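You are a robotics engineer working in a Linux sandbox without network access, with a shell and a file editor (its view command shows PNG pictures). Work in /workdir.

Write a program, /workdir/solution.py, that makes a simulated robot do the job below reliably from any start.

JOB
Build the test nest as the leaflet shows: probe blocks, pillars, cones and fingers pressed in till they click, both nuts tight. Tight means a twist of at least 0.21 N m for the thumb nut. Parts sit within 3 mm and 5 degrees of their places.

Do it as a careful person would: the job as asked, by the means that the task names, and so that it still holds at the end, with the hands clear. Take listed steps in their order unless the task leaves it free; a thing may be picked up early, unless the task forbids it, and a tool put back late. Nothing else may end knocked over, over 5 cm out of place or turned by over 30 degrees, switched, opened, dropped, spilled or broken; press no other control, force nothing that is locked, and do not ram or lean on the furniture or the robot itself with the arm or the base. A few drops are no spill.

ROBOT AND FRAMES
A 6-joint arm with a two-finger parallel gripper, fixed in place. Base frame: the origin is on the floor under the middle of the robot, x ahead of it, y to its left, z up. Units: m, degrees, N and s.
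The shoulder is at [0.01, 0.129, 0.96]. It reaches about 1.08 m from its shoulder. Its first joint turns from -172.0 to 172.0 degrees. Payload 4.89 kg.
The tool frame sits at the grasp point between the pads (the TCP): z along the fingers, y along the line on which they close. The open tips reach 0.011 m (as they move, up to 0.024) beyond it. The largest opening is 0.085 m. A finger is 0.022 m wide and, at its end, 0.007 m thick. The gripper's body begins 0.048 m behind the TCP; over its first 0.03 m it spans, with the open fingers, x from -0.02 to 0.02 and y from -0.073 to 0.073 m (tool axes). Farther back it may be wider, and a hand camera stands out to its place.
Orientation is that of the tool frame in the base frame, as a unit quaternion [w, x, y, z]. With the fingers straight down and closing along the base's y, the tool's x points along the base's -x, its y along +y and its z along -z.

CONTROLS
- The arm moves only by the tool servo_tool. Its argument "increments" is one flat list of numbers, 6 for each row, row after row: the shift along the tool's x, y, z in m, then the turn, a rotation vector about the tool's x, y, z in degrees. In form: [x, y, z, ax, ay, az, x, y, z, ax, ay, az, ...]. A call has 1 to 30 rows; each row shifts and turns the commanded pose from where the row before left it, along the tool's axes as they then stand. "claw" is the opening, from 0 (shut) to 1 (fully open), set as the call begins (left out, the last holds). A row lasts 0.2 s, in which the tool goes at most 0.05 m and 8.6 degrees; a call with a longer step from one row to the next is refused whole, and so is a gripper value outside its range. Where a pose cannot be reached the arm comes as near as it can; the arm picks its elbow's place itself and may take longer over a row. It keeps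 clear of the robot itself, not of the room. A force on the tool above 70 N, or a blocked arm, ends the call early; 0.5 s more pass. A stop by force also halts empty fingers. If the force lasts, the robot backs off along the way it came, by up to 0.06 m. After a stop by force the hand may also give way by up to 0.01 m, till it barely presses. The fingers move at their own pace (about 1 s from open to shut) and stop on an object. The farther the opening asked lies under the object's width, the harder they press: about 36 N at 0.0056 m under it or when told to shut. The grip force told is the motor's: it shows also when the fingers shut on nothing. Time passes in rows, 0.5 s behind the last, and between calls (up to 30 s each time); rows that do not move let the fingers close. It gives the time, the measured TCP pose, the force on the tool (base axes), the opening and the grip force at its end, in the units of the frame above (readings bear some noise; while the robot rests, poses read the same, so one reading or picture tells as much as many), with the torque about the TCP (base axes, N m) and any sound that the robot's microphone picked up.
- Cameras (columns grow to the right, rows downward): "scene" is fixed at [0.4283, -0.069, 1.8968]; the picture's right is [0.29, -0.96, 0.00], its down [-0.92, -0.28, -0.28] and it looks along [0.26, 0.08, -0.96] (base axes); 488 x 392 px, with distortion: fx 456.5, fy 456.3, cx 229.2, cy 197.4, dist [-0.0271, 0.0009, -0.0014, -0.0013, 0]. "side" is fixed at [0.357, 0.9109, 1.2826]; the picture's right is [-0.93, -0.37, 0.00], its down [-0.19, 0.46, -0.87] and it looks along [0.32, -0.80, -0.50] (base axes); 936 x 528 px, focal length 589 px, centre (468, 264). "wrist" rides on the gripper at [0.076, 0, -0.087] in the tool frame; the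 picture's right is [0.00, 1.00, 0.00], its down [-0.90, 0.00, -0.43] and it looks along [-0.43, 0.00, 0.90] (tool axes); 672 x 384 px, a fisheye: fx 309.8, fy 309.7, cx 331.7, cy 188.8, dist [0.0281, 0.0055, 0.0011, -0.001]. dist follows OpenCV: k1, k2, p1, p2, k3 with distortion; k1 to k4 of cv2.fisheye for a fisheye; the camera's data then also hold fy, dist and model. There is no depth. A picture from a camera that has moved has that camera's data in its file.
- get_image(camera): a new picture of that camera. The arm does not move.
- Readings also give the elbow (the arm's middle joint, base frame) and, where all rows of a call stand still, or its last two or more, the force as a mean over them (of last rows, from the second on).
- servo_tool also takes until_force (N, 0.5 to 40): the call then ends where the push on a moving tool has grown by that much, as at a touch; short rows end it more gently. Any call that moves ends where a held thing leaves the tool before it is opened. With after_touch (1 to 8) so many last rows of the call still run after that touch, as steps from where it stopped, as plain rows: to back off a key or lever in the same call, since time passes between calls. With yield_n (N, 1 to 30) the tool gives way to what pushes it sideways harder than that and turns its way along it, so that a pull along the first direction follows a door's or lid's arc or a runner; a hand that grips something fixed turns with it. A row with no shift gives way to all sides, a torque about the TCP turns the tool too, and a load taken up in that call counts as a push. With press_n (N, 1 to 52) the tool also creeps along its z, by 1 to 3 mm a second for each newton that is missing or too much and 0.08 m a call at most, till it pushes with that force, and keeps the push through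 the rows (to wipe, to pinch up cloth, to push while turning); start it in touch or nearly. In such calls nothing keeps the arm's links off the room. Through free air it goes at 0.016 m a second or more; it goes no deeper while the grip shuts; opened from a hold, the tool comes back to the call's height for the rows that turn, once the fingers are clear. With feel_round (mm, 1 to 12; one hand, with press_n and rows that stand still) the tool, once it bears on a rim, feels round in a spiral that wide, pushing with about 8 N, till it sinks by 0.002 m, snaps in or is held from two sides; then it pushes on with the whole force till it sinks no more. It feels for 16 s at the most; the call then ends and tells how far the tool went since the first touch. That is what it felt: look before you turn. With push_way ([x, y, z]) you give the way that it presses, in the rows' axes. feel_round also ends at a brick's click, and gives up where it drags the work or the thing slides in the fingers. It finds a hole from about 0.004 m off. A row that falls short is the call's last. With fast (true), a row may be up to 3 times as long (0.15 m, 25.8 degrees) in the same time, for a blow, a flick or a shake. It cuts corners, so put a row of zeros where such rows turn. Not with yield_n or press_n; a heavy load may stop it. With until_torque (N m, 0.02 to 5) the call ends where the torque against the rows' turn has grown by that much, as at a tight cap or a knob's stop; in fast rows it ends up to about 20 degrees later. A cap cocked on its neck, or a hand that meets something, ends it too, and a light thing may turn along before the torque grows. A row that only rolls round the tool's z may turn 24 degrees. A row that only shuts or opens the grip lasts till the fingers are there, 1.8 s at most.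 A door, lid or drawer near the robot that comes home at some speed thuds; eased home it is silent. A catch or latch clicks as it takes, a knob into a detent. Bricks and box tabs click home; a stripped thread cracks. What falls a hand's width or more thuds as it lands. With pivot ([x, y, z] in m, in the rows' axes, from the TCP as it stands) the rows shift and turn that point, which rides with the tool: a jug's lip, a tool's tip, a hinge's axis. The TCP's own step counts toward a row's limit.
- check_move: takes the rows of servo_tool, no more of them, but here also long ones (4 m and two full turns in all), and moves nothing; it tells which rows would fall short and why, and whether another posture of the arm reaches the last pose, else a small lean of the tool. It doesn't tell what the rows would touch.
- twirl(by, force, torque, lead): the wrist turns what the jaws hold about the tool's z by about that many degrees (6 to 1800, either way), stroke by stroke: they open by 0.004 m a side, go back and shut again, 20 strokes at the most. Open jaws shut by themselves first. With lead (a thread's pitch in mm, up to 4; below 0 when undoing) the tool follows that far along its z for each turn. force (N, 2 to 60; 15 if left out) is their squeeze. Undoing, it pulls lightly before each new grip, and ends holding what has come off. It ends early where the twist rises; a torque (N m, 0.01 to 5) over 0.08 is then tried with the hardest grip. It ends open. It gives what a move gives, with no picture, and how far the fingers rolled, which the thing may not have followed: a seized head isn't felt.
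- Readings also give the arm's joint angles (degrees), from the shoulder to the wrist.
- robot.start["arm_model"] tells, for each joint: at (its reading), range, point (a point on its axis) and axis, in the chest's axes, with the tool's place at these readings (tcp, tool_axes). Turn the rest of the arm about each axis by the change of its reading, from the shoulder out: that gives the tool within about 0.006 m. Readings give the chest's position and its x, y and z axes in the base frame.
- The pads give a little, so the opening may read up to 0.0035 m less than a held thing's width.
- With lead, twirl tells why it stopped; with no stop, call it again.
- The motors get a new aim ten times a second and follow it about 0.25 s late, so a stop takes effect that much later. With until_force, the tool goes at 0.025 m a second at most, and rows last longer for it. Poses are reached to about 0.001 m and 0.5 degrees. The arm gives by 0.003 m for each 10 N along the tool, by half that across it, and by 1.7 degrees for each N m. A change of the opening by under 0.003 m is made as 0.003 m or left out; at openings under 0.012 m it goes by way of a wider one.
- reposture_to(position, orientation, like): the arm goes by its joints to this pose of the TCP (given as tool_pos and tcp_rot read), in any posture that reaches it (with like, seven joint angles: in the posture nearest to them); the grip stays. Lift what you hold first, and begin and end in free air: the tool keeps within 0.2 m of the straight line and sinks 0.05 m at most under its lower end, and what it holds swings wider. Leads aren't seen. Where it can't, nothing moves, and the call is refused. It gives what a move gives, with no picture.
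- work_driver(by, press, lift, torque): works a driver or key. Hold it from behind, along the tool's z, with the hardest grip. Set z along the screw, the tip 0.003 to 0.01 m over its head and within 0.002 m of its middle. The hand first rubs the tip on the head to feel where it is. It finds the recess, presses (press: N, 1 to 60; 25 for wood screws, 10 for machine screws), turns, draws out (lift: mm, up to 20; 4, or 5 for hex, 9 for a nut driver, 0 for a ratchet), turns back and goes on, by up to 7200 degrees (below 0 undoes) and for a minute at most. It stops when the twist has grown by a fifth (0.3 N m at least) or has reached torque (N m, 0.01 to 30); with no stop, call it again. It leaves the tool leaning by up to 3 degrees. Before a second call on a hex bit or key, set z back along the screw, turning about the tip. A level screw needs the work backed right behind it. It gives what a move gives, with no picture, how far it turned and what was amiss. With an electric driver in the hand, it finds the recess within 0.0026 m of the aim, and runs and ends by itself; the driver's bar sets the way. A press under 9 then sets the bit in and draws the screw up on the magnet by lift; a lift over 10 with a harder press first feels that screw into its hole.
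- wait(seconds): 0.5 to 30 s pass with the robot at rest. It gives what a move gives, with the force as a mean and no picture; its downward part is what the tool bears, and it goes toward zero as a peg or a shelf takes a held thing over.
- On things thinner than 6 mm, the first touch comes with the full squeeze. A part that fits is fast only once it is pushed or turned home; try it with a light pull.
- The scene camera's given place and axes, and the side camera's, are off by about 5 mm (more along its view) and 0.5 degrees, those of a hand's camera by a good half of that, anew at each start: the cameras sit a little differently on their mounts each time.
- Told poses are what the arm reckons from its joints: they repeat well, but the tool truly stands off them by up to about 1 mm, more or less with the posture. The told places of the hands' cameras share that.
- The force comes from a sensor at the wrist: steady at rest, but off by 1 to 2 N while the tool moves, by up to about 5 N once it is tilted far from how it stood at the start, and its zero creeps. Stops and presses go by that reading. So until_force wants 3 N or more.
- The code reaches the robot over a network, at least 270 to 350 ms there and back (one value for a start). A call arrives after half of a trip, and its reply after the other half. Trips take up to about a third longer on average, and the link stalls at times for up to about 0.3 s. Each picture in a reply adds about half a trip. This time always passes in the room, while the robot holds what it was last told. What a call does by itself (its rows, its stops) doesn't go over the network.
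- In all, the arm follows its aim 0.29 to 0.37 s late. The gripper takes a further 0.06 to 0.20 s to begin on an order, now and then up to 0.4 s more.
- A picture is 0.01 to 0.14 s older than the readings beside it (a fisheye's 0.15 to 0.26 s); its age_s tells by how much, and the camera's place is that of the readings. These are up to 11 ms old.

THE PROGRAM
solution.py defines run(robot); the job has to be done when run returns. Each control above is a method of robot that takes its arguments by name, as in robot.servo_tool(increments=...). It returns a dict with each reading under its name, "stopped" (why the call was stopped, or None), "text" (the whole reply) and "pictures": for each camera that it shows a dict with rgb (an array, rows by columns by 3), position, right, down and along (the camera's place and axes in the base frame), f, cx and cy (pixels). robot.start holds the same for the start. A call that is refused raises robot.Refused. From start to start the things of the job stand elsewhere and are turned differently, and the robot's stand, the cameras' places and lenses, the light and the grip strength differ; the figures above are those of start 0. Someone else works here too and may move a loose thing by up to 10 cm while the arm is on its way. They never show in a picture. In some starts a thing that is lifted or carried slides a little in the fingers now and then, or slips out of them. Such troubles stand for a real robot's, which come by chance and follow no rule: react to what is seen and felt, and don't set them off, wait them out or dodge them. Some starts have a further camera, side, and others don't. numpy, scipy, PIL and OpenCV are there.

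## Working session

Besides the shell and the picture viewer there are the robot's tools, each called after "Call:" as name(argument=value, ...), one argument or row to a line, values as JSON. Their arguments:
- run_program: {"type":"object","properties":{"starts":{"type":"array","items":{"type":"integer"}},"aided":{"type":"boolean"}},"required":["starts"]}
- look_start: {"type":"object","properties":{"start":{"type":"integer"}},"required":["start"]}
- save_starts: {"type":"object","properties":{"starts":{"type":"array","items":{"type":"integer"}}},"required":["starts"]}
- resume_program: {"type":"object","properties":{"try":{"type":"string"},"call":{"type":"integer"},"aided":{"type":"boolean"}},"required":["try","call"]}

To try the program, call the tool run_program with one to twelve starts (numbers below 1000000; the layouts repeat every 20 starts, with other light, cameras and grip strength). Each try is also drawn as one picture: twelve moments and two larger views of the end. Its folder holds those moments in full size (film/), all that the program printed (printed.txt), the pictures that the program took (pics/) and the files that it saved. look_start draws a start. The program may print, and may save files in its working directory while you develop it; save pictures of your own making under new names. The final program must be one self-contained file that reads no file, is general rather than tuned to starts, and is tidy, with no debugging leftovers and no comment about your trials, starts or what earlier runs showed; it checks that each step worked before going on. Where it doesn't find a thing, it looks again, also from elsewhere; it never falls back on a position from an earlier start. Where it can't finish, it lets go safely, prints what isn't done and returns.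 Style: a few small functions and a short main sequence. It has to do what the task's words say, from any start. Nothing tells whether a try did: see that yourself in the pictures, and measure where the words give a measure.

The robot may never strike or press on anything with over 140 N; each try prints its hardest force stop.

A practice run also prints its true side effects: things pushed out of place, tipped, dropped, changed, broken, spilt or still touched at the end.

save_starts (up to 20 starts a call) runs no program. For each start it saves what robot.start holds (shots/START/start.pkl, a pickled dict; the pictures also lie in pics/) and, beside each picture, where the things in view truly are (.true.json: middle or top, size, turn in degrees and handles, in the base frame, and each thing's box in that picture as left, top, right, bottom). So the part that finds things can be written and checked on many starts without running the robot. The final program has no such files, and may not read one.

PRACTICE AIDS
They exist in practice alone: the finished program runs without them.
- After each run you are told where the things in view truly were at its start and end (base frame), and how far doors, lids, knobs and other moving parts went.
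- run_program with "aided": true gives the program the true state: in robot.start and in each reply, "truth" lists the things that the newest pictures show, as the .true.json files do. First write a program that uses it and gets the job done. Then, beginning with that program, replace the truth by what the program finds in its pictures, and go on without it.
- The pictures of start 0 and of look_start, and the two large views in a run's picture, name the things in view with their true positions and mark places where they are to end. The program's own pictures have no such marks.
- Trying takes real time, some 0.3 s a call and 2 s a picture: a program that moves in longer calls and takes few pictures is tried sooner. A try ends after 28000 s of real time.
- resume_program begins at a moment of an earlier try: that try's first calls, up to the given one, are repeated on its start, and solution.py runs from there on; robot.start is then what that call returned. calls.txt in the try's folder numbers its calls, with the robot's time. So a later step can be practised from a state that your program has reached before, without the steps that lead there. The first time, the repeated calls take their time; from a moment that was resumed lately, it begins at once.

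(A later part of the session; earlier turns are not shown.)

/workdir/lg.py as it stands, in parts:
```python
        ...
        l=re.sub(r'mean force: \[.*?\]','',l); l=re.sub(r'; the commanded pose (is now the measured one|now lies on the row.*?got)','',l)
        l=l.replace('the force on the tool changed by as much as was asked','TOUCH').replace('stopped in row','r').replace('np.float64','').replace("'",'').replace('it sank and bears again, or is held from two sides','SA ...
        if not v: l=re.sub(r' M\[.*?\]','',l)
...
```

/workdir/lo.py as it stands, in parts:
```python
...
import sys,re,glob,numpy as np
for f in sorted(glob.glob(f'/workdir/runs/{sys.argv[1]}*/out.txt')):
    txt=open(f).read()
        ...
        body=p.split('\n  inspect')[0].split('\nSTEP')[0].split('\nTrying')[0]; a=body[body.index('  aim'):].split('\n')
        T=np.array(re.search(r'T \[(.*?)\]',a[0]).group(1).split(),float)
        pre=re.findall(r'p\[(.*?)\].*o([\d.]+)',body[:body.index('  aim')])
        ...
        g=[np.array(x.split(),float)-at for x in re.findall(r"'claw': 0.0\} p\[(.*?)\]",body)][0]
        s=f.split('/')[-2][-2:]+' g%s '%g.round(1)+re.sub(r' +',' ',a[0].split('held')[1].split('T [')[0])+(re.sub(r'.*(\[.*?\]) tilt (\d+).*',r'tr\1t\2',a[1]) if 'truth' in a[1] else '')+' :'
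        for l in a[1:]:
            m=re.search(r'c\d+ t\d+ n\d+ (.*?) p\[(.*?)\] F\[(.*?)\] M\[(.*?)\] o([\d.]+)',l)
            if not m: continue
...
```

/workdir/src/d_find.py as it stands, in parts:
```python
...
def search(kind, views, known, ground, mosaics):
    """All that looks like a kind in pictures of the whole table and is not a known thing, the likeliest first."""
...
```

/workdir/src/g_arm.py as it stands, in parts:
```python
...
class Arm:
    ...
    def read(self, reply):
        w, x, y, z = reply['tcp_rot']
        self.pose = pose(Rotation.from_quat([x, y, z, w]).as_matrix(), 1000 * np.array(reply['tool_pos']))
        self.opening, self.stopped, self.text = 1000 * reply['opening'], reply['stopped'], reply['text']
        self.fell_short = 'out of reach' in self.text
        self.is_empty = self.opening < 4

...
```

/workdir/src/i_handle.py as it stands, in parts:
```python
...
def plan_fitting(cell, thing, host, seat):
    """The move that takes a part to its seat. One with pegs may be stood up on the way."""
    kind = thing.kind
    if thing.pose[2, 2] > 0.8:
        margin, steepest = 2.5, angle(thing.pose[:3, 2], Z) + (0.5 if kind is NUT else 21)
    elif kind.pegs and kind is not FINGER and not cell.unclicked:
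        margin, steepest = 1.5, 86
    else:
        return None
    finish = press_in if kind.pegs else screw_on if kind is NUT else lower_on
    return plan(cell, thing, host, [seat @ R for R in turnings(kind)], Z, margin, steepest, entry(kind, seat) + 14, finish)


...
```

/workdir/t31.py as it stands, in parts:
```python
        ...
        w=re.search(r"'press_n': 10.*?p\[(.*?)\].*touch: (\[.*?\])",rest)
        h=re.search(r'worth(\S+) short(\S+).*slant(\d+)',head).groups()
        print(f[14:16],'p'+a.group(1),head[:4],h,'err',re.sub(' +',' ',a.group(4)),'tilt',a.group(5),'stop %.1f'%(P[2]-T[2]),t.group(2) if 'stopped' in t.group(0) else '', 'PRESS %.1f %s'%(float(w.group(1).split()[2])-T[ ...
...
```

```bash
cd /workdir; python lg.py 017_start48 5 5 -v | grep -A12 "^ aim" | tail -22 | cut -c1-330; echo; grep -h "'press_n': 25" runs/017_start*/out.txt | sed -E 's/.*o[0-9.]+ //; s/\[[^]]*\]//g' | sort | uniq -c | cut -c1-300
```

```text
 aim p62 held [-0. -0.8 -0.4 -0.1 -0. 0. ] sc0.46>0.50 T [535.8 222.7 785.2]
 truth support pillar [ 0.5 -0.4 -1.3] tilt 2 size [0.014, 0.014, 0.034]
 . c237 t551 n1 p[535.6 222.6 797.6] F[1.6, 0.1, -2.2] M[-0.14, 0.07, -0.15] o13.6
 - c238 t560 n2 {press_n: 25, feel_round: 4} p[535. 226.7 786. ] F[1.7, 1.0, -0.4] M[-0.31, 0.1, -0.21] o13.6 r 2: SANK | went: [-0.0009, 0.0044, -0.0102] | r 2: SANK
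 - c239 t561 n2 {press_n: 32} p[535. 227.4 780.9] F[-0.9, -0.7, 18.7] M[-0.63, 0.12, -0.14] o13.6 
 - c240 t562 n2 {until_force: 6} p[535. 227.1 781.4] F[1.4, -0.2, 0.1] M[-0.14, 0.08, -0.15] o13.6
 . c241 t564 n2 p[535. 227.4 804. ] F[1.0, 0.2, -2.5] M[-0.22, 0.04, -0.06] o13.6
 . c242 t566 n7 p[535.9 222.4 808.7] F[0.9, 0.6, -2.4] M[-0.23, 0.06, -0.06] o13.6
 aim p63 held [ 0.2 -4.6 -0.5 -0. -0. 0. ] sc0.00>0.51 T [535.8 222.7 785.2]
 truth support pillar [ 0.1 -0.7 6.6] tilt 2 size [0.014, 0.014, 0.034]
 . c244 t568 n1 p[536.3 222.3 797.7] F[1.7, 0.2, -2.3] M[-0.18, 0.1, -0.16] o13.6
 - c245 t576 n2 {press_n: 25, feel_round: 6} p[535.1 226.8 783. ] F[0.8, -0.5, 0.4] M[-0.27, 0.11, -0.15] o13.6 r 2: SANK | went: [-0.0009, 0.0041, -0.0062] | r 2: SANK
 - c246 t578 n2 {press_n: 32} p[535.1 227.3 782.5] F[-3.8, -2.7, 35.2] M[-1.03, 0.21, -0.28] o13.6 
 - c247 t579 n2 {until_force: 6} p[535.1 227.1 782.8] F[2.2, -0.2, -0.3] M[-0.32, 0.15, -0.19] o13.6 r 2: TOUCH 
 - c248 t581 n3 {claw: (21.0)} p[535.3 227. 782.9] F[0.2, 0.6, 1.5] M[-0.28, 0.13, -0.25] o20.9 
 . c249 t582 n2 p[535.3 226.8 827.1] F[1.5, 1.0, -2.8] M[-0.36, 0.09, -0.15] o20.9
END step 7 t1018 real1621 cpu126 end

    129 stopped in row 2: it sank and bears again, or is held from two sides; the commanded pose is now the measured one mean force:  | the tool went since the first touch:  | heard: snap | stopped in row 2: it sank and bears again, or is held from two sides; the commanded pose is now the measured o
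      2 stopped in row 2: it sank and bears again, or is held from two sides; the commanded pose is now the measured one mean force:  | the tool went since the first touch:  | heard: snap, snap | stopped in row 2: it sank and bears again, or is held from two sides; the commanded pose is now the meas
     11 stopped in row 2: it sank and bears again, or is held from two sides; the commanded pose is now the measured one mean force:  | the tool went since the first touch:  | stopped in row 2: it sank and bears again, or is held from two sides; the commanded pose is now the measured one
```

```bash
cd /workdir; cat > pr.py <<'EOF'
"""pr.py RUNPREFIX [all]: presses without a snap"""
import sys,re,glob,numpy as np
from collections import Counter
C=Counter()
for f in sorted(glob.glob(f'/workdir/runs/{sys.argv[1]}*/out.txt')):
    txt=open(f).read()
    for p in txt.split('\n  move ')[1:]:
        head=p.split('\n')[0]
        if 'press_in' not in head or '  aim' not in p: continue
        body=p.split('\n  inspect')[0].split('\nSTEP')[0].split('\nTrying')[0]
        slant=int(re.search(r'slant(\d+)',head).group(1)); s=f.split('/')[-2][-2:]+' '+head.split(' press_in')[0]+' '+re.search(r'w\d+ worth\S+',head).group(0)+' sl%d :'%slant; first=None
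        for l in body.split('\n'):
            if l.startswith('  aim'):
                T=np.array(re.search(r'T \[(.*?)\]',l).group(1).split(),float); s+=' aim'+re.search(r'p\d+',l).group(0)+re.sub(' +',' ',l.split('held')[1].split('T [')[0]); continue
            if l.startswith('  truth') and ' aim' in s: s+=re.sub(r'.*(\[.*?\]) tilt (\d+).*',r'tr\1t\2',l); continue
            m=re.search(r'c\d+ t\d+ n\d+ (.*?) p\[(.*?)\] F\[(.*?)\] M\[(.*?)\] o([\d.]+)',l)
            if not m or ' aim' not in s or not m.group(1): continue
            if 'claw' in m.group(1): s+=' OPEN'; break
            P=np.array(m.group(2).split(),float)-T
            s+=(' P' if 'feel' in m.group(1) else ' p' if 'press' in m.group(1) else ' f')+'(%.0f,%.0f,%.1f)'%tuple(P)+'*'*('snap' in l)+'T'*('changed by' in l)
            if first is None and 'feel' in m.group(1): first='snap' in l
        C[head.split(' press_in')[0],slant>25,first]+=1
        if not first or len(sys.argv)>2 and head.startswith(sys.argv[2]) and slant>25: print(re.sub(' +',' ',s))
for k in sorted(C,key=str): print(k,C[k])
EOF
python pr.py 017 pillar
```

```text
41 pillar w14 worth0.84 sl60 : aimp62 [ 0.1 1.6 -0.1 -0.1 0. 0. ] sc0.30>0.69 tr[ 0.2 0.5 -1.5]t1 P(1,-1,-2.1)* OPEN
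41 pillar w14 worth0.84 sl60 : aimp68 [-0.1 0.7 -0.8 -0.4 -0. -0. ] sc0.55>0.72 tr[ 1.2 -1.6 -2.5]t0 P(1,0,-1.6)* OPEN
41 pillar w14 worth0.46 sl70 : aimp71 [-0.1 0.1 -0.1 -0. -0. 0. ] sc0.73>0.75 tr[ 0.8 0.2 -0. ]t0 P(0,-0,-2.2)* OPEN
46 pillar w14 worth0.81 sl30 : aimp50 [-0.1 -0.3 -0.5 0. -0. 0. ] sc0.39>0.42 tr[-0.9 -1.2 0.5]t0 P(-2,1,-0.2)* OPEN
46 pillar w14 worth0.84 sl60 : aimp64 [ 0.1 -0.2 0. 0. 0. 0. ] sc0.56>0.57 tr[-0.4 0.5 -0.3]t1 P(-2,1,-1.4)* OPEN
46 pillar w14 worth0.84 sl60 : aimp85 [-0. 0.6 0.1 -0. 0. -0. ] sc0.54>0.63 tr[ 0.1 -0.5 1.5]t1 P(-1,-0,-2.5)* OPEN
47 pillar w14 worth0.84 sl60 : aimp53 [ 0. -1.2 -0.6 -0.2 -0. -0. ] sc0.55>0.71 tr[-0.5 0.4 -0.2]t0 P(0,1,-2.8)* OPEN
47 pillar w14 worth0.82 sl70 : aimp56 [-0.1 -1.1 0. 0. -0. -0. ] sc0.38>0.52 tr[-1.2 -0.1 1.2]t0 P(1,3,-4.7) aimp57 [-0.1 -3.8 0.3 0. -0. -0. ] sc0.01>0.71 tr[-0.5 0.7 4.1]t4 P(-2,-2,-2.3) p(-2,-2,-2.7) f(-2,-2,-2.4)T OPEN
47 pillar w14 worth0.83 sl60 : aimp89 [-0. 0.5 -0.9 -0.4 0. 0. ] sc0.66>0.75 tr[0. 0.2 0.1]t0 P(0,-0,-3.6)* OPEN
48 pillar w14 worth0.83 sl60 : aimp53 [-0.2 1.8 -0. -0.1 -0. -0. ] sc0.23>0.72 tr[ 0.9 -0.4 0.6]t1 P(-1,-1,-2.6)* OPEN
48 pillar w14 worth0.84 sl60 : aimp62 [-0. -0.8 -0.4 -0.1 -0. 0. ] sc0.46>0.50 tr[ 0.5 -0.4 -1.3]t2 P(-1,4,0.8) p(-1,5,-4.3) f(-1,4,-3.8) aimp63 [ 0.2 -4.6 -0.5 -0. -0. 0. ] sc0.00>0.51 tr[ 0.1 -0.7 6.6]t2 P(-1,4,-2.2) p(-1,5,-2.7) f(-1,4,-2.4)T OPEN
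49 pillar w14 worth0.84 sl60 : aimp44 [-0. 0.4 -1. -0.5 -0. -0. ] sc0.69>0.73 tr[0.4 0.9 1.7]t1 P(-0,-1,-2.4)* OPEN
49 pillar w14 worth0.84 sl60 : aimp47 [-0. -1.6 -1.3 -0.5 0. -0. ] sc0.54>0.70 tr[-0.2 -0.3 -1.1]t1 P(0,-2,-1.3)* OPEN
49 pillar w14 worth0.83 sl60 : aimp50 [ 0.1 -0.3 -0.5 -0.2 -0. -0. ] sc0.70>0.72 tr[-0.3 0.2 1.9]t0 P(-0,0,-2.1) p(-0,0,-2.5) f(-0,0,-2.1)T OPEN
49 pillar w14 worth0.59 sl30 : aimp53 [ 0.1 -0.7 -2. 0. 0. 0. ] sc0.31>0.67 tr[-1. 0.5 -0.8]t1 P(-0,-2,-5.3)* OPEN
51 blue block w46 worth0.86 sl40 : aimp41 [ 0. -0.7 -1.8 0. 0. -0. ] sc0.24>0.59 tr[-0.4 0.4 -1. ]t0 P(-1,-1,5.5) aimp42 [ 0. -1.2 -2. 0.1 0. -0. ] sc0.22>0.62 tr[-0.7 -0.5 -1.5]t0 P(0,-1,1.9)* OPEN
51 pillar w14 worth0.81 sl30 : aimp45 [-0. 0.1 0.9 -0.1 -0. 0. ] sc0.35>0.47 tr[-0.4 0.2 1.3]t1 P(1,-0,-0.8)* OPEN
51 pillar w14 worth0.73 sl60 : aimp54 [ 0.3 -2.8 -0.9 -0.3 -0. 0. ] sc0.15>0.69 tr[-0.5 0.2 1.3]t0 P(1,1,-2.2)* OPEN
51 pillar w14 worth0.84 sl60 : aimp60 [ 0. 1.7 -0. -0.1 0. -0. ] sc0.31>0.68 tr[-0.3 1.5 0.9]t1 P(-2,-1,-3.1)* OPEN
51 pillar w14 worth0.84 sl60 : aimp78 [-0. -0.3 -1.2 -0.5 -0. -0. ] sc0.73>0.71 tr[-0.3 -0.5 -1.6]t0 P(0,-1,-3.2)* OPEN
52 pillar w14 worth0.84 sl60 : aimp49 [ 0. -1.9 -0.4 -0.1 0. 0. ] sc0.30>0.68 tr[-0.2 0.8 1.3]t0 P(-1,2,-2.2)* OPEN
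52 pillar w14 worth0.83 sl60 : aimp52 [-0. -0. -0.4 -0.2 -0. -0. ] sc0.72>0.74 tr[ 0.4 -0.3 2. ]t0 P(-1,1,-2.1)* OPEN
52 pillar w14 worth0.84 sl60 : aimp58 [-0. 0.7 0.1 -0. 0. 0. ] sc0.50>0.59 tr[-0.2 -0.8 1.7]t0 P(-1,2,-1.7)* OPEN
52 pillar w14 worth0.82 sl60 : aimp71 [ 0.3 1.7 -0.3 -0.3 0. -0. ] sc0.21>0.72 tr[-0.5 -0.1 -0.6]t0 P(-1,1,-2.2)* OPEN
53 blue block w46 worth0.86 sl50 : aimp71 [-0. 0.4 0.3 0. 0. -0. ] sc0.79>0.81 tr[-0.5 0.8 1.2]t1 P(-2,1,2.8) aimp72 [-0. 0.4 0.2 0. 0. -0. ] sc0.79>0.82 tr[-0.4 0.8 0.6]t0 P(-2,1,3.1) aimp73 [-0. 0.4 -1.7 -0.7 -0. 0. ] sc0.54>0.78 tr[0.4 0.5 1.4]t90 f(-1,0,-0.1) OPEN
53 pillar w14 worth0.84 sl60 : aimp84 [-0. -0.1 -1. -0.4 0. 0. ] sc0.76>0.75 tr[0.2 0.8 1. ]t1 P(0,-0,-2.5)* OPEN
53 pillar w14 worth0.83 sl60 : aimp90 [-0.1 0.2 -1. -0.4 -0. -0. ] sc0.73>0.75 tr[0.8 0.1 0.9]t0 P(-0,-0,-3.2)* OPEN
53 pillar w14 worth0.83 sl60 : aimp97 [-0. -0.9 -1.6 -0.7 0.1 0. ] sc0.67>0.73 tr[0.6 1.7 0.5]t1 P(0,1,-2.0)* OPEN
53 pillar w14 worth0.84 sl60 : aimp121 [-0. 0.7 -1.1 -0.5 0. -0. ] sc0.60>0.75 tr[ 0.7 0.2 -0.4]t1 P(0,0,-3.9)* OPEN
54 pillar w14 worth0.83 sl60 : aimp47 [ 0.1 0.3 -0.1 -0.1 0. 0. ] sc0.57>0.60 tr[-0.2 0.3 -0.9]t1 P(-2,0,-2.9)* OPEN
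54 pillar w14 worth0.46 sl50 : aimp56 [-0.2 -0.6 -0.3 -0.1 0. 0. ] sc0.56>0.62 tr[-0.9 -0.3 1.3]t0 P(-1,0,-5.9)* OPEN
55 pillar w14 worth0.72 sl50 : aimp50 [ 0. 1.1 -0.9 -0.8 0. 0. ] sc0.41>0.73 tr[ 0.5 -0.8 0.1]t1 P(-0,0,-2.6)* OPEN
55 pillar w14 worth0.84 sl60 : aimp56 [ 0. 1.2 -1.1 -0.6 0. -0. ] sc0.36>0.76 tr[ 0.3 -1.2 -0.5]t1 P(-0,1,-2.4)* OPEN
55 pillar w14 worth0.84 sl60 : aimp62 [-0.1 -0.8 -0.7 -0.2 0. 0. ] sc0.46>0.58 tr[ 0.1 0.3 -1.1]t2 P(-1,2,-2.4) p(-1,2,-3.9)* OPEN
55 pillar w14 worth0.83 sl60 : aimp65 [-0. 0.2 -1.1 -0.5 0. -0. ] sc0.72>0.73 tr[-0.1 -0.2 -0.5]t1 P(-0,-0,-3.8)* OPEN
56 pillar w14 worth0.82 sl60 : aimp47 [-0.2 -1.3 -0.3 -0.1 0. 0. ] sc0.45>0.55 tr[ 0.4 -0.1 2.3]t1 P(-2,2,-2.3)* OPEN
56 pillar w14 worth0.83 sl60 : aimp50 [-0.3 1.2 0.5 0.1 0. 0. ] sc0.55>0.57 tr[ 0.4 -0.8 -0.6]t0 P(-1,-1,-3.7)* OPEN
56 pillar w14 worth0.83 sl60 : aimp56 [ 0.1 0.8 0.1 0. -0. 0. ] sc0.40>0.51 tr[0.5 0.6 0.7]t1 P(-2,0,-1.2)* OPEN
56 pillar w14 worth0.83 sl60 : aimp59 [-0.1 -1.1 -0.2 -0. 0. 0. ] sc0.34>0.56 tr[-0.4 0.1 3. ]t0 P(-1,-2,-2.5)* OPEN
58 pillar w14 worth0.83 sl60 : aimp44 [-0.2 -1.1 -0. 0. -0. 0. ] sc0.45>0.73 tr[-0.3 0.5 1.6]t0 P(1,1,-2.0)* OPEN
58 pillar w14 worth0.84 sl60 : aimp50 [ 0. -0.6 -0.6 -0.2 -0. 0. ] sc0.65>0.71 tr[ 0.1 -0.1 -0.3]t0 P(1,-1,-3.1)* OPEN
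58 pillar w14 worth0.84 sl60 : aimp53 [-0.1 -0.1 -0.2 -0.1 0. -0. ] sc0.61>0.64 tr[-0.7 0.5 1.5]t0 P(1,1,-1.9)* OPEN
58 pillar w14 worth0.53 sl60 : aimp56 [ 0.2 -1.3 -0.7 -0.2 -0. -0. ] sc0.52>0.69 tr[-0.1 0.1 0.2]t0 P(1,-1,-2.2)* OPEN
58 finger w15 worth0.79 sl0 : aimp139 [ 1. -0. 3.5 -0. -0. -0. ] sc0.10>0.22 P(-1,-1,0.0) p(-0,-1,-2.4) f(-0,-1,-2.4)T OPEN
58 finger w15 worth0.79 sl0 : aimp142 [-0. 0. -0.1 -0. -0. 0. ] sc0.16>0.17 P(0,1,-0.5) p(0,1,-1.3) f(0,1,-1.3)T OPEN
('blue block', False, True) 1
('blue block', True, False) 2
('blue block', True, True) 10
('cone', False, True) 37
('finger', False, False) 2
('finger', False, True) 14
('pillar', False, True) 7
('pillar', True, False) 4
('pillar', True, True) 37
('red block', False, True) 12
('yellow block', False, True) 4
('yellow block', True, True) 8
```

```bash
cd /workdir; ls; wc -l src/*; cat src/a_geometry* src/g_arm*
```

```text
an.py
ba.py
build.py
cam.py
close.py
data
dev.py
e1.py
ed.py
extra.py
harness.py
lg.py
lib0.py
lo.py
mont.py
mos.py
mv.py
o1.txt
o2.txt
pics
pr.py
runs
shots
show.py
shw.py
solution.py
src
start0
sub.py
t1.py
t10.py
t11.py
t12.py
t13.py
t14.py
t15.py
t16.py
t17.py
t18.py
t19.py
t2.py
t20.py
t21.py
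t22.py
t23.py
t24.py
t25.py
t26.py
t27.py
t28.py
t29.py
t3.py
t30.py
t31.py
t32.py
t33.py
t34.py
t35.py
t36.py
t37.py
t38.py
t39.py
t4.py
t40.py
t41.py
t5.py
t6.py
t7.py
t8.py
t9.py
tools.py
v
   87 src/a_geometry.py
   41 src/b_hand.py
  123 src/b_parts.py
  214 src/c_vision.py
  261 src/d_find.py
  114 src/e_reach.py
  126 src/f_grasp.py
   68 src/g_arm.py
  189 src/h_cell.py
  298 src/i_handle.py
   79 src/z_main.py
 1600 total
"""Build the test nest: find each part with the hand camera, fit it, and check that it sits.

Lengths are in mm, angles in degrees, poses are 4 x 4 matrices in the robot's base frame.
"""
from collections import Counter
from contextlib import suppress
from dataclasses import dataclass, field, replace
from functools import cache
from itertools import islice, product

import cv2
import numpy as np
from numpy.linalg import inv, norm
from scipy import ndimage
from scipy.spatial import ConvexHull
from scipy.spatial.transform import Rotation

X, Y, Z = np.eye(3)
TABLE = 740.0


# ------------------------------------------------------------------ geometry

def pose(rotation=np.eye(3), place=(0, 0, 0)):
    T = np.eye(4)
    T[:3, :3], T[:3, 3] = rotation, place
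    return T


def shift(x=0, y=0, z=0):
    return pose(place=(x, y, z))


def turn(axis, angle):
    return twist(np.r_[0, 0, 0, axis * angle])


def twist(v):
    """The pose of a shift v[:3] and a rotation vector v[3:]."""
    return pose(cv2.Rodrigues(np.radians(np.asarray(v[3:], float)))[0], v[:3])


def between(A, B):
    """The shift and rotation vector that lead from A to B, along A's axes."""
    D = inv(A) @ B
    return np.r_[D[:3, 3], Rotation.from_matrix(D[:3, :3]).as_rotvec(degrees=True)]


def placed(T, points):
    return np.asarray(points, float) @ T[:3, :3].T + T[:3, 3]


def unit(v):
    return v / (norm(v, axis=-1, keepdims=True) + 1e-12)


def angle(a, b):
    return np.degrees(np.arccos(np.clip(unit(a) @ unit(b), -1, 1)))


def aligned(T, own_axis, direction, about=(0, 0, 0)):
    """T turned the shortest way, about a point of its own, so that own_axis points in a direction."""
    now = T[:3, :3] @ own_axis
    R = turn(unit(np.cross(now, direction)), angle(now, direction))[:3, :3] @ T[:3, :3]
    return pose(R, placed(T, about) - R @ about)


def disc(r, z, x=0, y=0):
    a = np.linspace(0, 2 * np.pi, 20, endpoint=False)
    return np.c_[x + r * np.cos(a), y + r * np.sin(a), np.full(20, z)]


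def rod(r, z0, z1, x=0, y=0):
    return np.r_[disc(r, z0, x, y), disc(r, z1, x, y)]


def tile(length, width, z, x=0, y=0):
    return np.array([(1, 1, 0), (-1, 1, 0), (-1, -1, 0), (1, -1, 0)]) * (length / 2, width / 2, 0) + (x, y, z)


def box(length, width, z0, z1, x=0, y=0):
    return np.r_[tile(length, width, z0, x, y), tile(length, width, z1, x, y)]


def bevelled(corners, bevel):
    inward = np.sign(corners.mean(axis=0) - corners) * bevel
    return np.concatenate([corners + inward * (1 - axis) for axis in (X, Y, Z)])


# ------------------------------------------------------------------ moving the arm

NUT_PITCH, NUT_TORQUE = 1.25, 0.3


class Setback(Exception):
    """Something went otherwise than planned."""


class Unfinished(Exception):
    """The job cannot be brought any further."""


class Arm:
    def __init__(self, robot):
        self.robot = robot
        self.read(robot.start)

    def read(self, reply):
        w, x, y, z = reply['tcp_rot']
        self.pose = pose(Rotation.from_quat([x, y, z, w]).as_matrix(), 1000 * np.array(reply['tool_pos']))
        self.opening, self.stopped, self.text = 1000 * reply['opening'], reply['stopped'], reply['text']
        self.fell_short = 'out of reach' in self.text
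        self.is_empty = self.opening < 4

    def call(self, control, **arguments):
        try:
            reply = getattr(self.robot, control)(**arguments)
        except self.robot.Refused as refusal:
            raise Setback(f'{control} was refused: {refusal}')
        self.read(reply)
        return reply

    def follow(self, poses, **options):
        """Pass through these poses. Tells whether the arm got to the end without a stop."""
        rows = [between(A, B) / (1000, 1000, 1000, 1, 1, 1) for A, B in zip([self.pose] + poses, poses)]
        for i in range(0, len(rows), 30):
            self.call('servo_tool', increments=np.ravel(rows[i:i + 30]).tolist(), **options)
            if self.stopped or self.fell_short:
                return False
        return True

    def travel(self, poses):
        if not self.follow(poses):
            raise Setback(f'the arm was stopped on its way: {self.stopped or "out of reach"}')

    def move(self, T):
        self.travel(steps(self.pose, T, 20))

    def feel_to(self, T, force=5, pace=3):
        """Move gently to a pose, or until something is touched. Tells whether something was."""
        return not self.follow(steps(self.pose, T, pace), until_force=force)

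    def press(self, force, feel=4):
        """Press straight down, feeling round for the hole. Tells whether it clicked."""
        self.call('servo_tool', increments=[0.0] * 12, press_n=force, push_way=(-self.pose[2, :3]).tolist(),
                  **({'feel_round': feel} if feel else {}))
        return 'snap' in self.text or 'click' in self.text

    def twirl(self, by):
        """Turn a nut along its thread. Tells how far it went, and whether it has become tight."""
        reply = self.call('twirl', by=by, force=20, torque=NUT_TORQUE, lead=np.sign(by) * NUT_PITCH)
        return reply['fingers rolled'], 'rose to the torque' in self.text

    def grip(self, opening):
        self.call('servo_tool', increments=[0.0] * 18, claw=min(opening / 85, 1))
```

```bash
cd /workdir; cat src/i_handle* src/z_main*
```

```text
# ------------------------------------------------------------------ handling a part

RACK = {RED: [shift(-75, 30) @ turn(Z, 90)], BLUE: [shift(-5, 30)], YELLOW: [shift(70, 30)],
        PILLAR: [shift(*p) for p in PILLAR_RACK], CONE: [shift(*p) for p in BLOCK_RACK + PILLAR_RACK],
        FINGER: [shift(*p, 52) for p in FINGER_RACK]}
FREE_SPOTS = [shift(x, y) for y in (-5, -70) for x in (0, 50, -50)]
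ROD_TOP = 98
NUT_TRAVEL = 8  # from where a nut rests on its rod to where it is tight
FIRM = 0.4  # the worth of a grasp that is good enough as it is


@dataclass
class Move:
    thing: Thing
    grasp: Grasp
    host: Thing        # what it is put on
    goal: np.ndarray   # its pose there, in the host's frame
    rise: float        # how far over that pose it hangs free
    finish: callable


def turnings(kind):
    return [turn(Z, yaw) for yaw in (range(0, 360, 15) if is_round(kind) else (0,) if kind.hold else (0, 180))]


def entry(kind, seat):
    """How far over its seat a part begins to engage."""
    if kind in (CARRIER, SLEEVE, BAR, NUT):
        return ROD_TOP - seat[2, 3]
    return CONE.top if kind is BOARD else kind.peg_length


def plan(cell, thing, host, goals, goal_up, margin, steepest, rise, finish, rough=False):
    kind = thing.kind
    candidates = list(plate_grasps(kind) if kind.hold else grasps(thing, goal_up, margin, steepest, rough))
    for grasp in candidates if cell.missed(thing) else ():
        grasp.worth -= 0.2 * (norm(grasp.pads(thing.pose)[:, None] - cell.misses, axis=2) < 4).sum()
    choice = choose_grasp(thing, [host.pose @ goal for goal in goals], cell.ground(thing), candidates, rise)
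    return choice and Move(thing, choice[0], host, inv(host.pose) @ choice[1], rise, finish)


def best_of(moves):
    return max(filter(None, moves), key=lambda move: move.grasp.worth, default=None)


def vacant(cell, thing, spots, room):
    """Those places on the holder that have nothing near them."""
    holder, ground = cell.one(HOLDER), cell.ground(thing)
    return [spot for spot in spots if ground.at(placed(holder.pose @ spot, disc(room, 0)), 15).max() < (holder.pose @ spot)[2, 3] + 3
            and norm(placed(holder.pose @ spot, (0, 0, 0))[:2] - thing.middle[:2]) > 5]


def is_askew(thing):
    """Whether a thing leans on something, so that its tilt is not well known."""
    up = abs(thing.pose[2, :3])
    return thing.kind is not FINGER and up.max() < 0.995 and not (is_round(thing.kind) and up[2] < 0.05)


def plan_fitting(cell, thing, host, seat):
    """The move that takes a part to its seat. One with pegs may be stood up on the way."""
    kind = thing.kind
    if thing.pose[2, 2] > 0.8:
        margin, steepest = 2.5, angle(thing.pose[:3, 2], Z) + (0.5 if kind is NUT else 21)
    elif kind.pegs and kind is not FINGER and not cell.unclicked:
        margin, steepest = 1.5, 86
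    else:
        return None
    finish = press_in if kind.pegs else screw_on if kind is NUT else lower_on
    return plan(cell, thing, host, [seat @ R for R in turnings(kind)], Z, margin, steepest, entry(kind, seat) + 14, finish)


def plan_standing(cell, thing):
    """The move that stands a part up on the holder."""
    kind = thing.kind
    spots = vacant(cell, thing, RACK.get(kind, FREE_SPOTS), 10)
    goals = [spot @ R for spot in spots for R in turnings(kind)]
    return plan(cell, thing, cell.one(HOLDER), goals, Z, 1 - 0.63 * kind.peg_length, 76, kind.peg_length + 14, set_down)


def lying_sides(thing):
    """Those of a thing's directions that may point up when it is laid down. A bar is let go past its tipping point."""
    up = thing.pose[2, :3]
    if thing.kind is BAR:
        return [placed(turn(X, roll), up) for roll in (40, -40)]
    if is_round(thing.kind):
        return [unit(up * (1, 1, 0))] if abs(up[2]) < 0.9 else [X, Y, -X, -Y]
    return [Y * np.sign(up[1])] if abs(up[1]) > 0.5 else [Y, -Y]


def plan_laying(cell, thing, rough=False):
    """The move that lays a part on the holder, if possible well turned for standing it up."""
    kind, holder = thing.kind, cell.one(HOLDER)
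    spots = [shift(0, -40)] if kind.large else vacant(cell, thing, FREE_SPOTS, 15)[:2]
    for yaws in [(0, 180)] if kind.large else [(0, 30, -30, 60, -60), (90, -90, 180)]:
        moves = []
        for side in lying_sides(thing):
            level = unit(np.cross(side, Z))
            lying = np.array([level, np.cross(side, level), side])
            rest = pose(lying, -lying @ kind.middle + Z * np.ptp(kind.solids[0] @ side) / 2)
            goals = [spot @ turn(Z, yaw) @ rest for spot in spots for yaw in yaws]
            moves.append(plan(cell, thing, holder, goals, side, 0.5, 55, 25, set_down, rough))
        if any(moves):
            return best_of(moves)
    return None


def plan_next(cell, thing, host, seat):
    """The next move for a part: to its seat if it can be held well for that, else onto the holder."""
    kind, onward = thing.kind, None
    if kind.large or not is_askew(thing):
        onward = plan_fitting(cell, thing, cell.one(host), seat)
        if kind.hold or onward and (thing.pose[2, 2] > 0.8 or onward.grasp.worth > FIRM):
            return onward
        onward = best_of([onward, None if kind.large else plan_standing(cell, thing)])
    if onward and (is_upright(thing) or onward.grasp.worth > FIRM or covers(cell.one(HOLDER), thing.middle, -20)):
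        return onward
    laying = plan_laying(cell, thing)
    if onward and not (laying and laying.grasp.worth > onward.grasp.worth + 0.2):
        return onward
    return laying or plan_laying(cell, thing, rough=True)


# ------------------------------------------------------------------ carrying moves out

def pick(cell, move):
    """Take a thing as planned and lift it clear."""
    arm, thing, grasp = cell.arm, move.thing, move.grasp
    T = thing.pose @ grasp.hold
    arm.grip(grasp.opening)
    cell.go(backed_off(T, 32), cell.ground())
    if arm.feel_to(T):
        arm.move(backed_off(arm.pose, 1))
    short = arm.pose[2, 3] - T[2, 3]
    reached = short < (5.5 if thing.kind.hold else 3.5 if is_round(thing.kind) and not cell.missed(thing) else 7)
    if reached:
        arm.grip(0)
    if not reached or not (5 if grasp.rough else grasp.width - 4.5) < arm.opening < grasp.width + 2:
        trouble = f'shut to {arm.opening:.1f} mm on' if reached else f'stopped {short:.0f} mm short of'
        cell.misses += list(grasp.pads(thing.pose))
        arm.grip(grasp.opening)
        arm.move(backed_off(arm.pose, 45))
        raise Setback(f'the fingers {trouble} the {thing.kind.name}')
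    cell.things.remove(thing)
    cell.held = replace(thing, pose=inv(grasp.hold @ twist(between(T, arm.pose) * (1, 0, 1, 0, 1, 0))))
    arm.move(raised(arm.pose, 20 + thing.kind.peg_length * is_upright(thing)))


def aim(cell, move):
    """Hang the held thing over its goal and see whether it has slid. Gives the tool's pose for that goal."""
    arm, held, goal = cell.arm, cell.held, move.host.pose @ move.goal
    cell.go(raised(goal @ inv(held.pose), move.rise), cell.ground())
    if arm.is_empty:
        raise Setback(f'the {held.kind.name} has slipped out')
    view, T = cell.picture(), arm.pose @ held.pose
    seen = fit(held.marks, T, [view], (1.5, 0.3, 3, 0, 1, 0), 8, frame=arm.pose @ shift(z=tip(arm.opening) - 5))
    if norm(seen[:3, 3] - T[:3, 3]) > 2.5 and agreement(held.marks, seen, [view]) > 0.55:
        held.pose = inv(arm.pose) @ seen
    return goal @ inv(held.pose)


def let_go(cell, move, seated):
    """Open the fingers, note that the held thing is at its goal, and draw the hand up."""
    arm, thing = cell.arm, replace(cell.held, pose=move.host.pose @ move.goal, seated=seated, score=1)
    if arm.is_empty:
        raise Setback(f'the {thing.kind.name} has slipped out')
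    arm.grip(move.grasp.opening)
    cell.things.append(thing)
    cell.held = None
    clear = backed_off(arm.pose, max(move.rise, 45))
    if not arm.follow(steps(arm.pose, clear, 40)):
        arm.follow(steps(arm.pose, clear, 10))
    return thing


def set_down(cell, move):
    arm, depth = cell.arm, move.thing.kind.peg_length * (move.goal[2, 2] > 0.9)
    T = aim(cell, move)
    arm.move(raised(T, depth + 4))
    arm.feel_to(raised(T, move.grasp.short - 1), 4)
    for nudge in (lambda: arm.feel_to(raised(T, move.grasp.short - 1), 6), lambda: arm.press(10, feel=3)):
        if depth and arm.pose[2, 3] - T[2, 3] > (depth + move.grasp.short) / 2 and not arm.is_empty:
            nudge()
    let_go(cell, move, False)


def press_in(cell, move):
    arm = cell.arm
    for feel in (4, 6):
        T = aim(cell, move)
        arm.move(raised(T, move.rise - 11))
        clicked = arm.press(25, feel)
        if not clicked and abs(arm.pose[2, 3] - T[2, 3]) < 2.5 and not arm.is_empty:
            clicked = arm.press(32, feel=0) or arm.feel_to(raised(arm.pose, 6), 6)
        if clicked:
            arm.is_empty, cell.unclicked = False, 0
            let_go(cell, move, True)
            return
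        arm.move(raised(arm.pose, move.rise))
    cell.unclicked += 1
    raise Setback(f'the {move.thing.kind.name} did not click')


def lower_on(cell, move):
    """Thread a part onto its guides. Held off its middle it may wedge, and then its far side is dipped."""
    arm, held = cell.arm, cell.held
    T = aim(cell, move)
    arm.move(raised(T, move.rise - 10))
    arm.feel_to(raised(T, move.grasp.short - 1), 5)
    for _ in range(6):
        now = arm.pose @ held.pose
        height = now[2, 3] - (T @ held.pose)[2, 3]
        if height < move.grasp.short + 2.5 or arm.is_empty:
            return check_seat(cell, let_go(cell, move, True))
        if height > move.rise - 20:
            arm.press(10)
        else:
            dip = twist(np.r_[0, 0, 0, 0.02 * np.cross(Z, now[:3, 3] - arm.pose[:3, 3])])
            U = shift(*now[:3, 3]) @ dip @ shift(*-now[:3, 3]) @ arm.pose
            arm.move(U)
            arm.feel_to(raised(U, move.grasp.short - 1 - height), 12)
    arm.move(raised(T, move.rise))
    raise Setback(f'the {held.kind.name} did not go down')


def sits_at(thing, T):
    """Whether a thing lies at a pose, or at one that comes to the same."""
    turned = min(norm(between(T @ R, thing.pose)[3:]) for R in turnings(thing.kind))
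    return norm(thing.middle - placed(T, thing.kind.middle)) < 3.5 and turned < (10 if is_round(thing.kind) else 4.5)


def check_seat(cell, thing):
    """Look whether a plate lies where it was let go. If it does not, it counts as loose again."""
    if not thing.kind.large:
        return
    known = cell.things
    found = cell.inspect(thing, 0.55)
    if found and not sits_at(found, thing.pose):
        found.seated = False
        raise Setback(f'the {thing.kind.name} does not sit right')
    cell.things = known


def screw_on(cell, move):
    arm = cell.arm
    T = aim(cell, move)
    arm.move(raised(T, move.rise - 10))
    arm.feel_to(raised(T, 3), 4)
    if arm.pose[2, 3] - T[2, 3] > 9 and not arm.is_empty:
        arm.press(8)
    if arm.is_empty or not 2 < arm.pose[2, 3] - T[2, 3] < 12.5:
        arm.move(raised(T, move.rise))
        raise Setback('the thumb nut did not go onto its rod')
    level, travel = arm.pose[2, 3], 0
    for _ in range(8):
        rolled, tight = arm.twirl(1800)
        travel += rolled / 360 * NUT_PITCH
        if tight and travel > 0.75 * NUT_TRAVEL:
            let_go(cell, move, True)
            return
        if tight:
            travel -= abs(arm.twirl(-360)[0]) / 360 * NUT_PITCH
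        arm.feel_to(raised(arm.pose, level - min(travel, NUT_TRAVEL) - arm.pose[2, 3]))
    let_go(cell, move, False)
    raise Unfinished('the thumb nut does not get tight')


def put_back(cell, move):
    """Return the held thing to where it was taken from, or else lower it until it touches and let it go."""
    arm, holder = cell.arm, cell.one(HOLDER)
    with suppress(Setback):
        set_down(cell, replace(move, host=holder, goal=inv(holder.pose) @ move.thing.pose,
                               rise=24 + move.thing.kind.peg_length, grasp=replace(move.grasp, short=0)))
    if cell.held and not arm.is_empty:
        arm.feel_to(raised(arm.pose, TABLE - arm.pose[2, 3]))
        arm.grip(move.grasp.opening)
        arm.follow(steps(arm.pose, backed_off(arm.pose, 60), 20))


def find_fallen(cell):
    """Look for the thing that has left the hand, first under it and then everywhere."""
    thing, cell.held = replace(cell.held, pose=cell.arm.pose @ cell.held.pose), None
    thing.pose = raised(thing.pose, cell.ground().at(thing.middle) + 8 - thing.middle[2])
    if not cell.inspect(thing):
        cell.survey()


def carry_out(cell, move):
    try:
        pick(cell, move)
        move.finish(cell, move)
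    except Setback:
        if cell.held and not cell.arm.is_empty:
            put_back(cell, move)
        if cell.held:
            find_fallen(cell)
        raise


# ------------------------------------------------------------------ the job

STEPS = ([(RED, BASE, shift(-40, 18) @ turn(Z, 90)), (YELLOW, BASE, shift(34, 22)), (BLUE, BASE, shift(0, -28))]
         + [(PILLAR, BASE, shift(*p)) for p in PILLAR_HOLES] + [(CARRIER, BASE, shift(z=25))]
         + [(CONE, CARRIER, shift(*p, 8)) for p in CONE_HOLES] + [(BOARD, CARRIER, shift(z=8))]
         + [(SLEEVE, BASE, shift(*p, 33)) for p in RODS] + [(BAR, BASE, shift(z=73))]
         + [(NUT, BASE, shift(*p, 85)) for p in RODS] + [(FINGER, BAR, shift(*p, 12)) for p in FINGER_HOLES])


def plan_room(cell, thing):
    """A move that takes away a loose neighbour of a thing, or None."""
    for other in list(cell.things):
        if other is not thing and not other.kind.large and not other.seated and covers(thing, other.middle, 35):
            other = cell.inspect(other)
            move = other and (plan_laying(cell, other) or plan_standing(cell, other) or plan_laying(cell, other, True))
            if move:
                return move
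    return None


def advance(cell, kind, host, seat):
    """Look for a part of a kind, all over the table if need be, and bring it one move nearer to its seat."""
    for stagger, least in ((None, SURE), (50, SURE), (-50, SURE - 0.07), (0, SURE - 0.14)):
        if stagger is not None:
            cell.survey(stagger)
        for thing in cell.loose(kind):
            thing = cell.inspect(thing, least)
            if not thing:
                continue
            if not kind.pegs and kind is not NUT and sits_at(thing, cell.one(host).pose @ seat):
                thing.pose, thing.seated = cell.one(host).pose @ seat, True
                return
            move = plan_next(cell, thing, host, seat)
            if not move or cell.missed(thing) % 2:
                move = plan_room(cell, thing) or plan_next(cell, thing, host, seat)
            if move:
                return carry_out(cell, move)
    raise Unfinished(f'no {kind.name} can be taken')


def install(cell, kind, host, seat):
    """Move parts until one more of a kind sits in the nest."""
    before, setbacks = cell.seated(kind), 0
    for _ in range(16):
        try:
            if setbacks % 3 == 2:
                cell.relocate(cell.one(BASE))
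            advance(cell, kind, host, seat)
        except Setback as setback:
            setbacks += 1
            print(f'Trying again: {setback}.')
        if cell.seated(kind) > before:
            return
    raise Unfinished(f'the {kind.name} could not be fitted')


def find_things(cell):
    for stagger in (0, 50, -50):
        try:
            return cell.survey(stagger)
        except Setback as setback:
            print(f'Looking again: {setback}.')
    raise Unfinished('the base, the holder and the leaflet were not all found')


def run(robot):
    cell, done = Cell(robot), 0
    try:
        find_things(cell)
        for step in STEPS:
            install(cell, *step)
            done += 1
        print('The test nest is built.')
    except Unfinished as reason:
        print(f'Stopped: {reason}. Not fitted: {", ".join(kind.name for kind, _, _ in STEPS[done:])}.')
    with suppress(Setback):
        cell.arm.move(raised(cell.arm.pose, 80))
```

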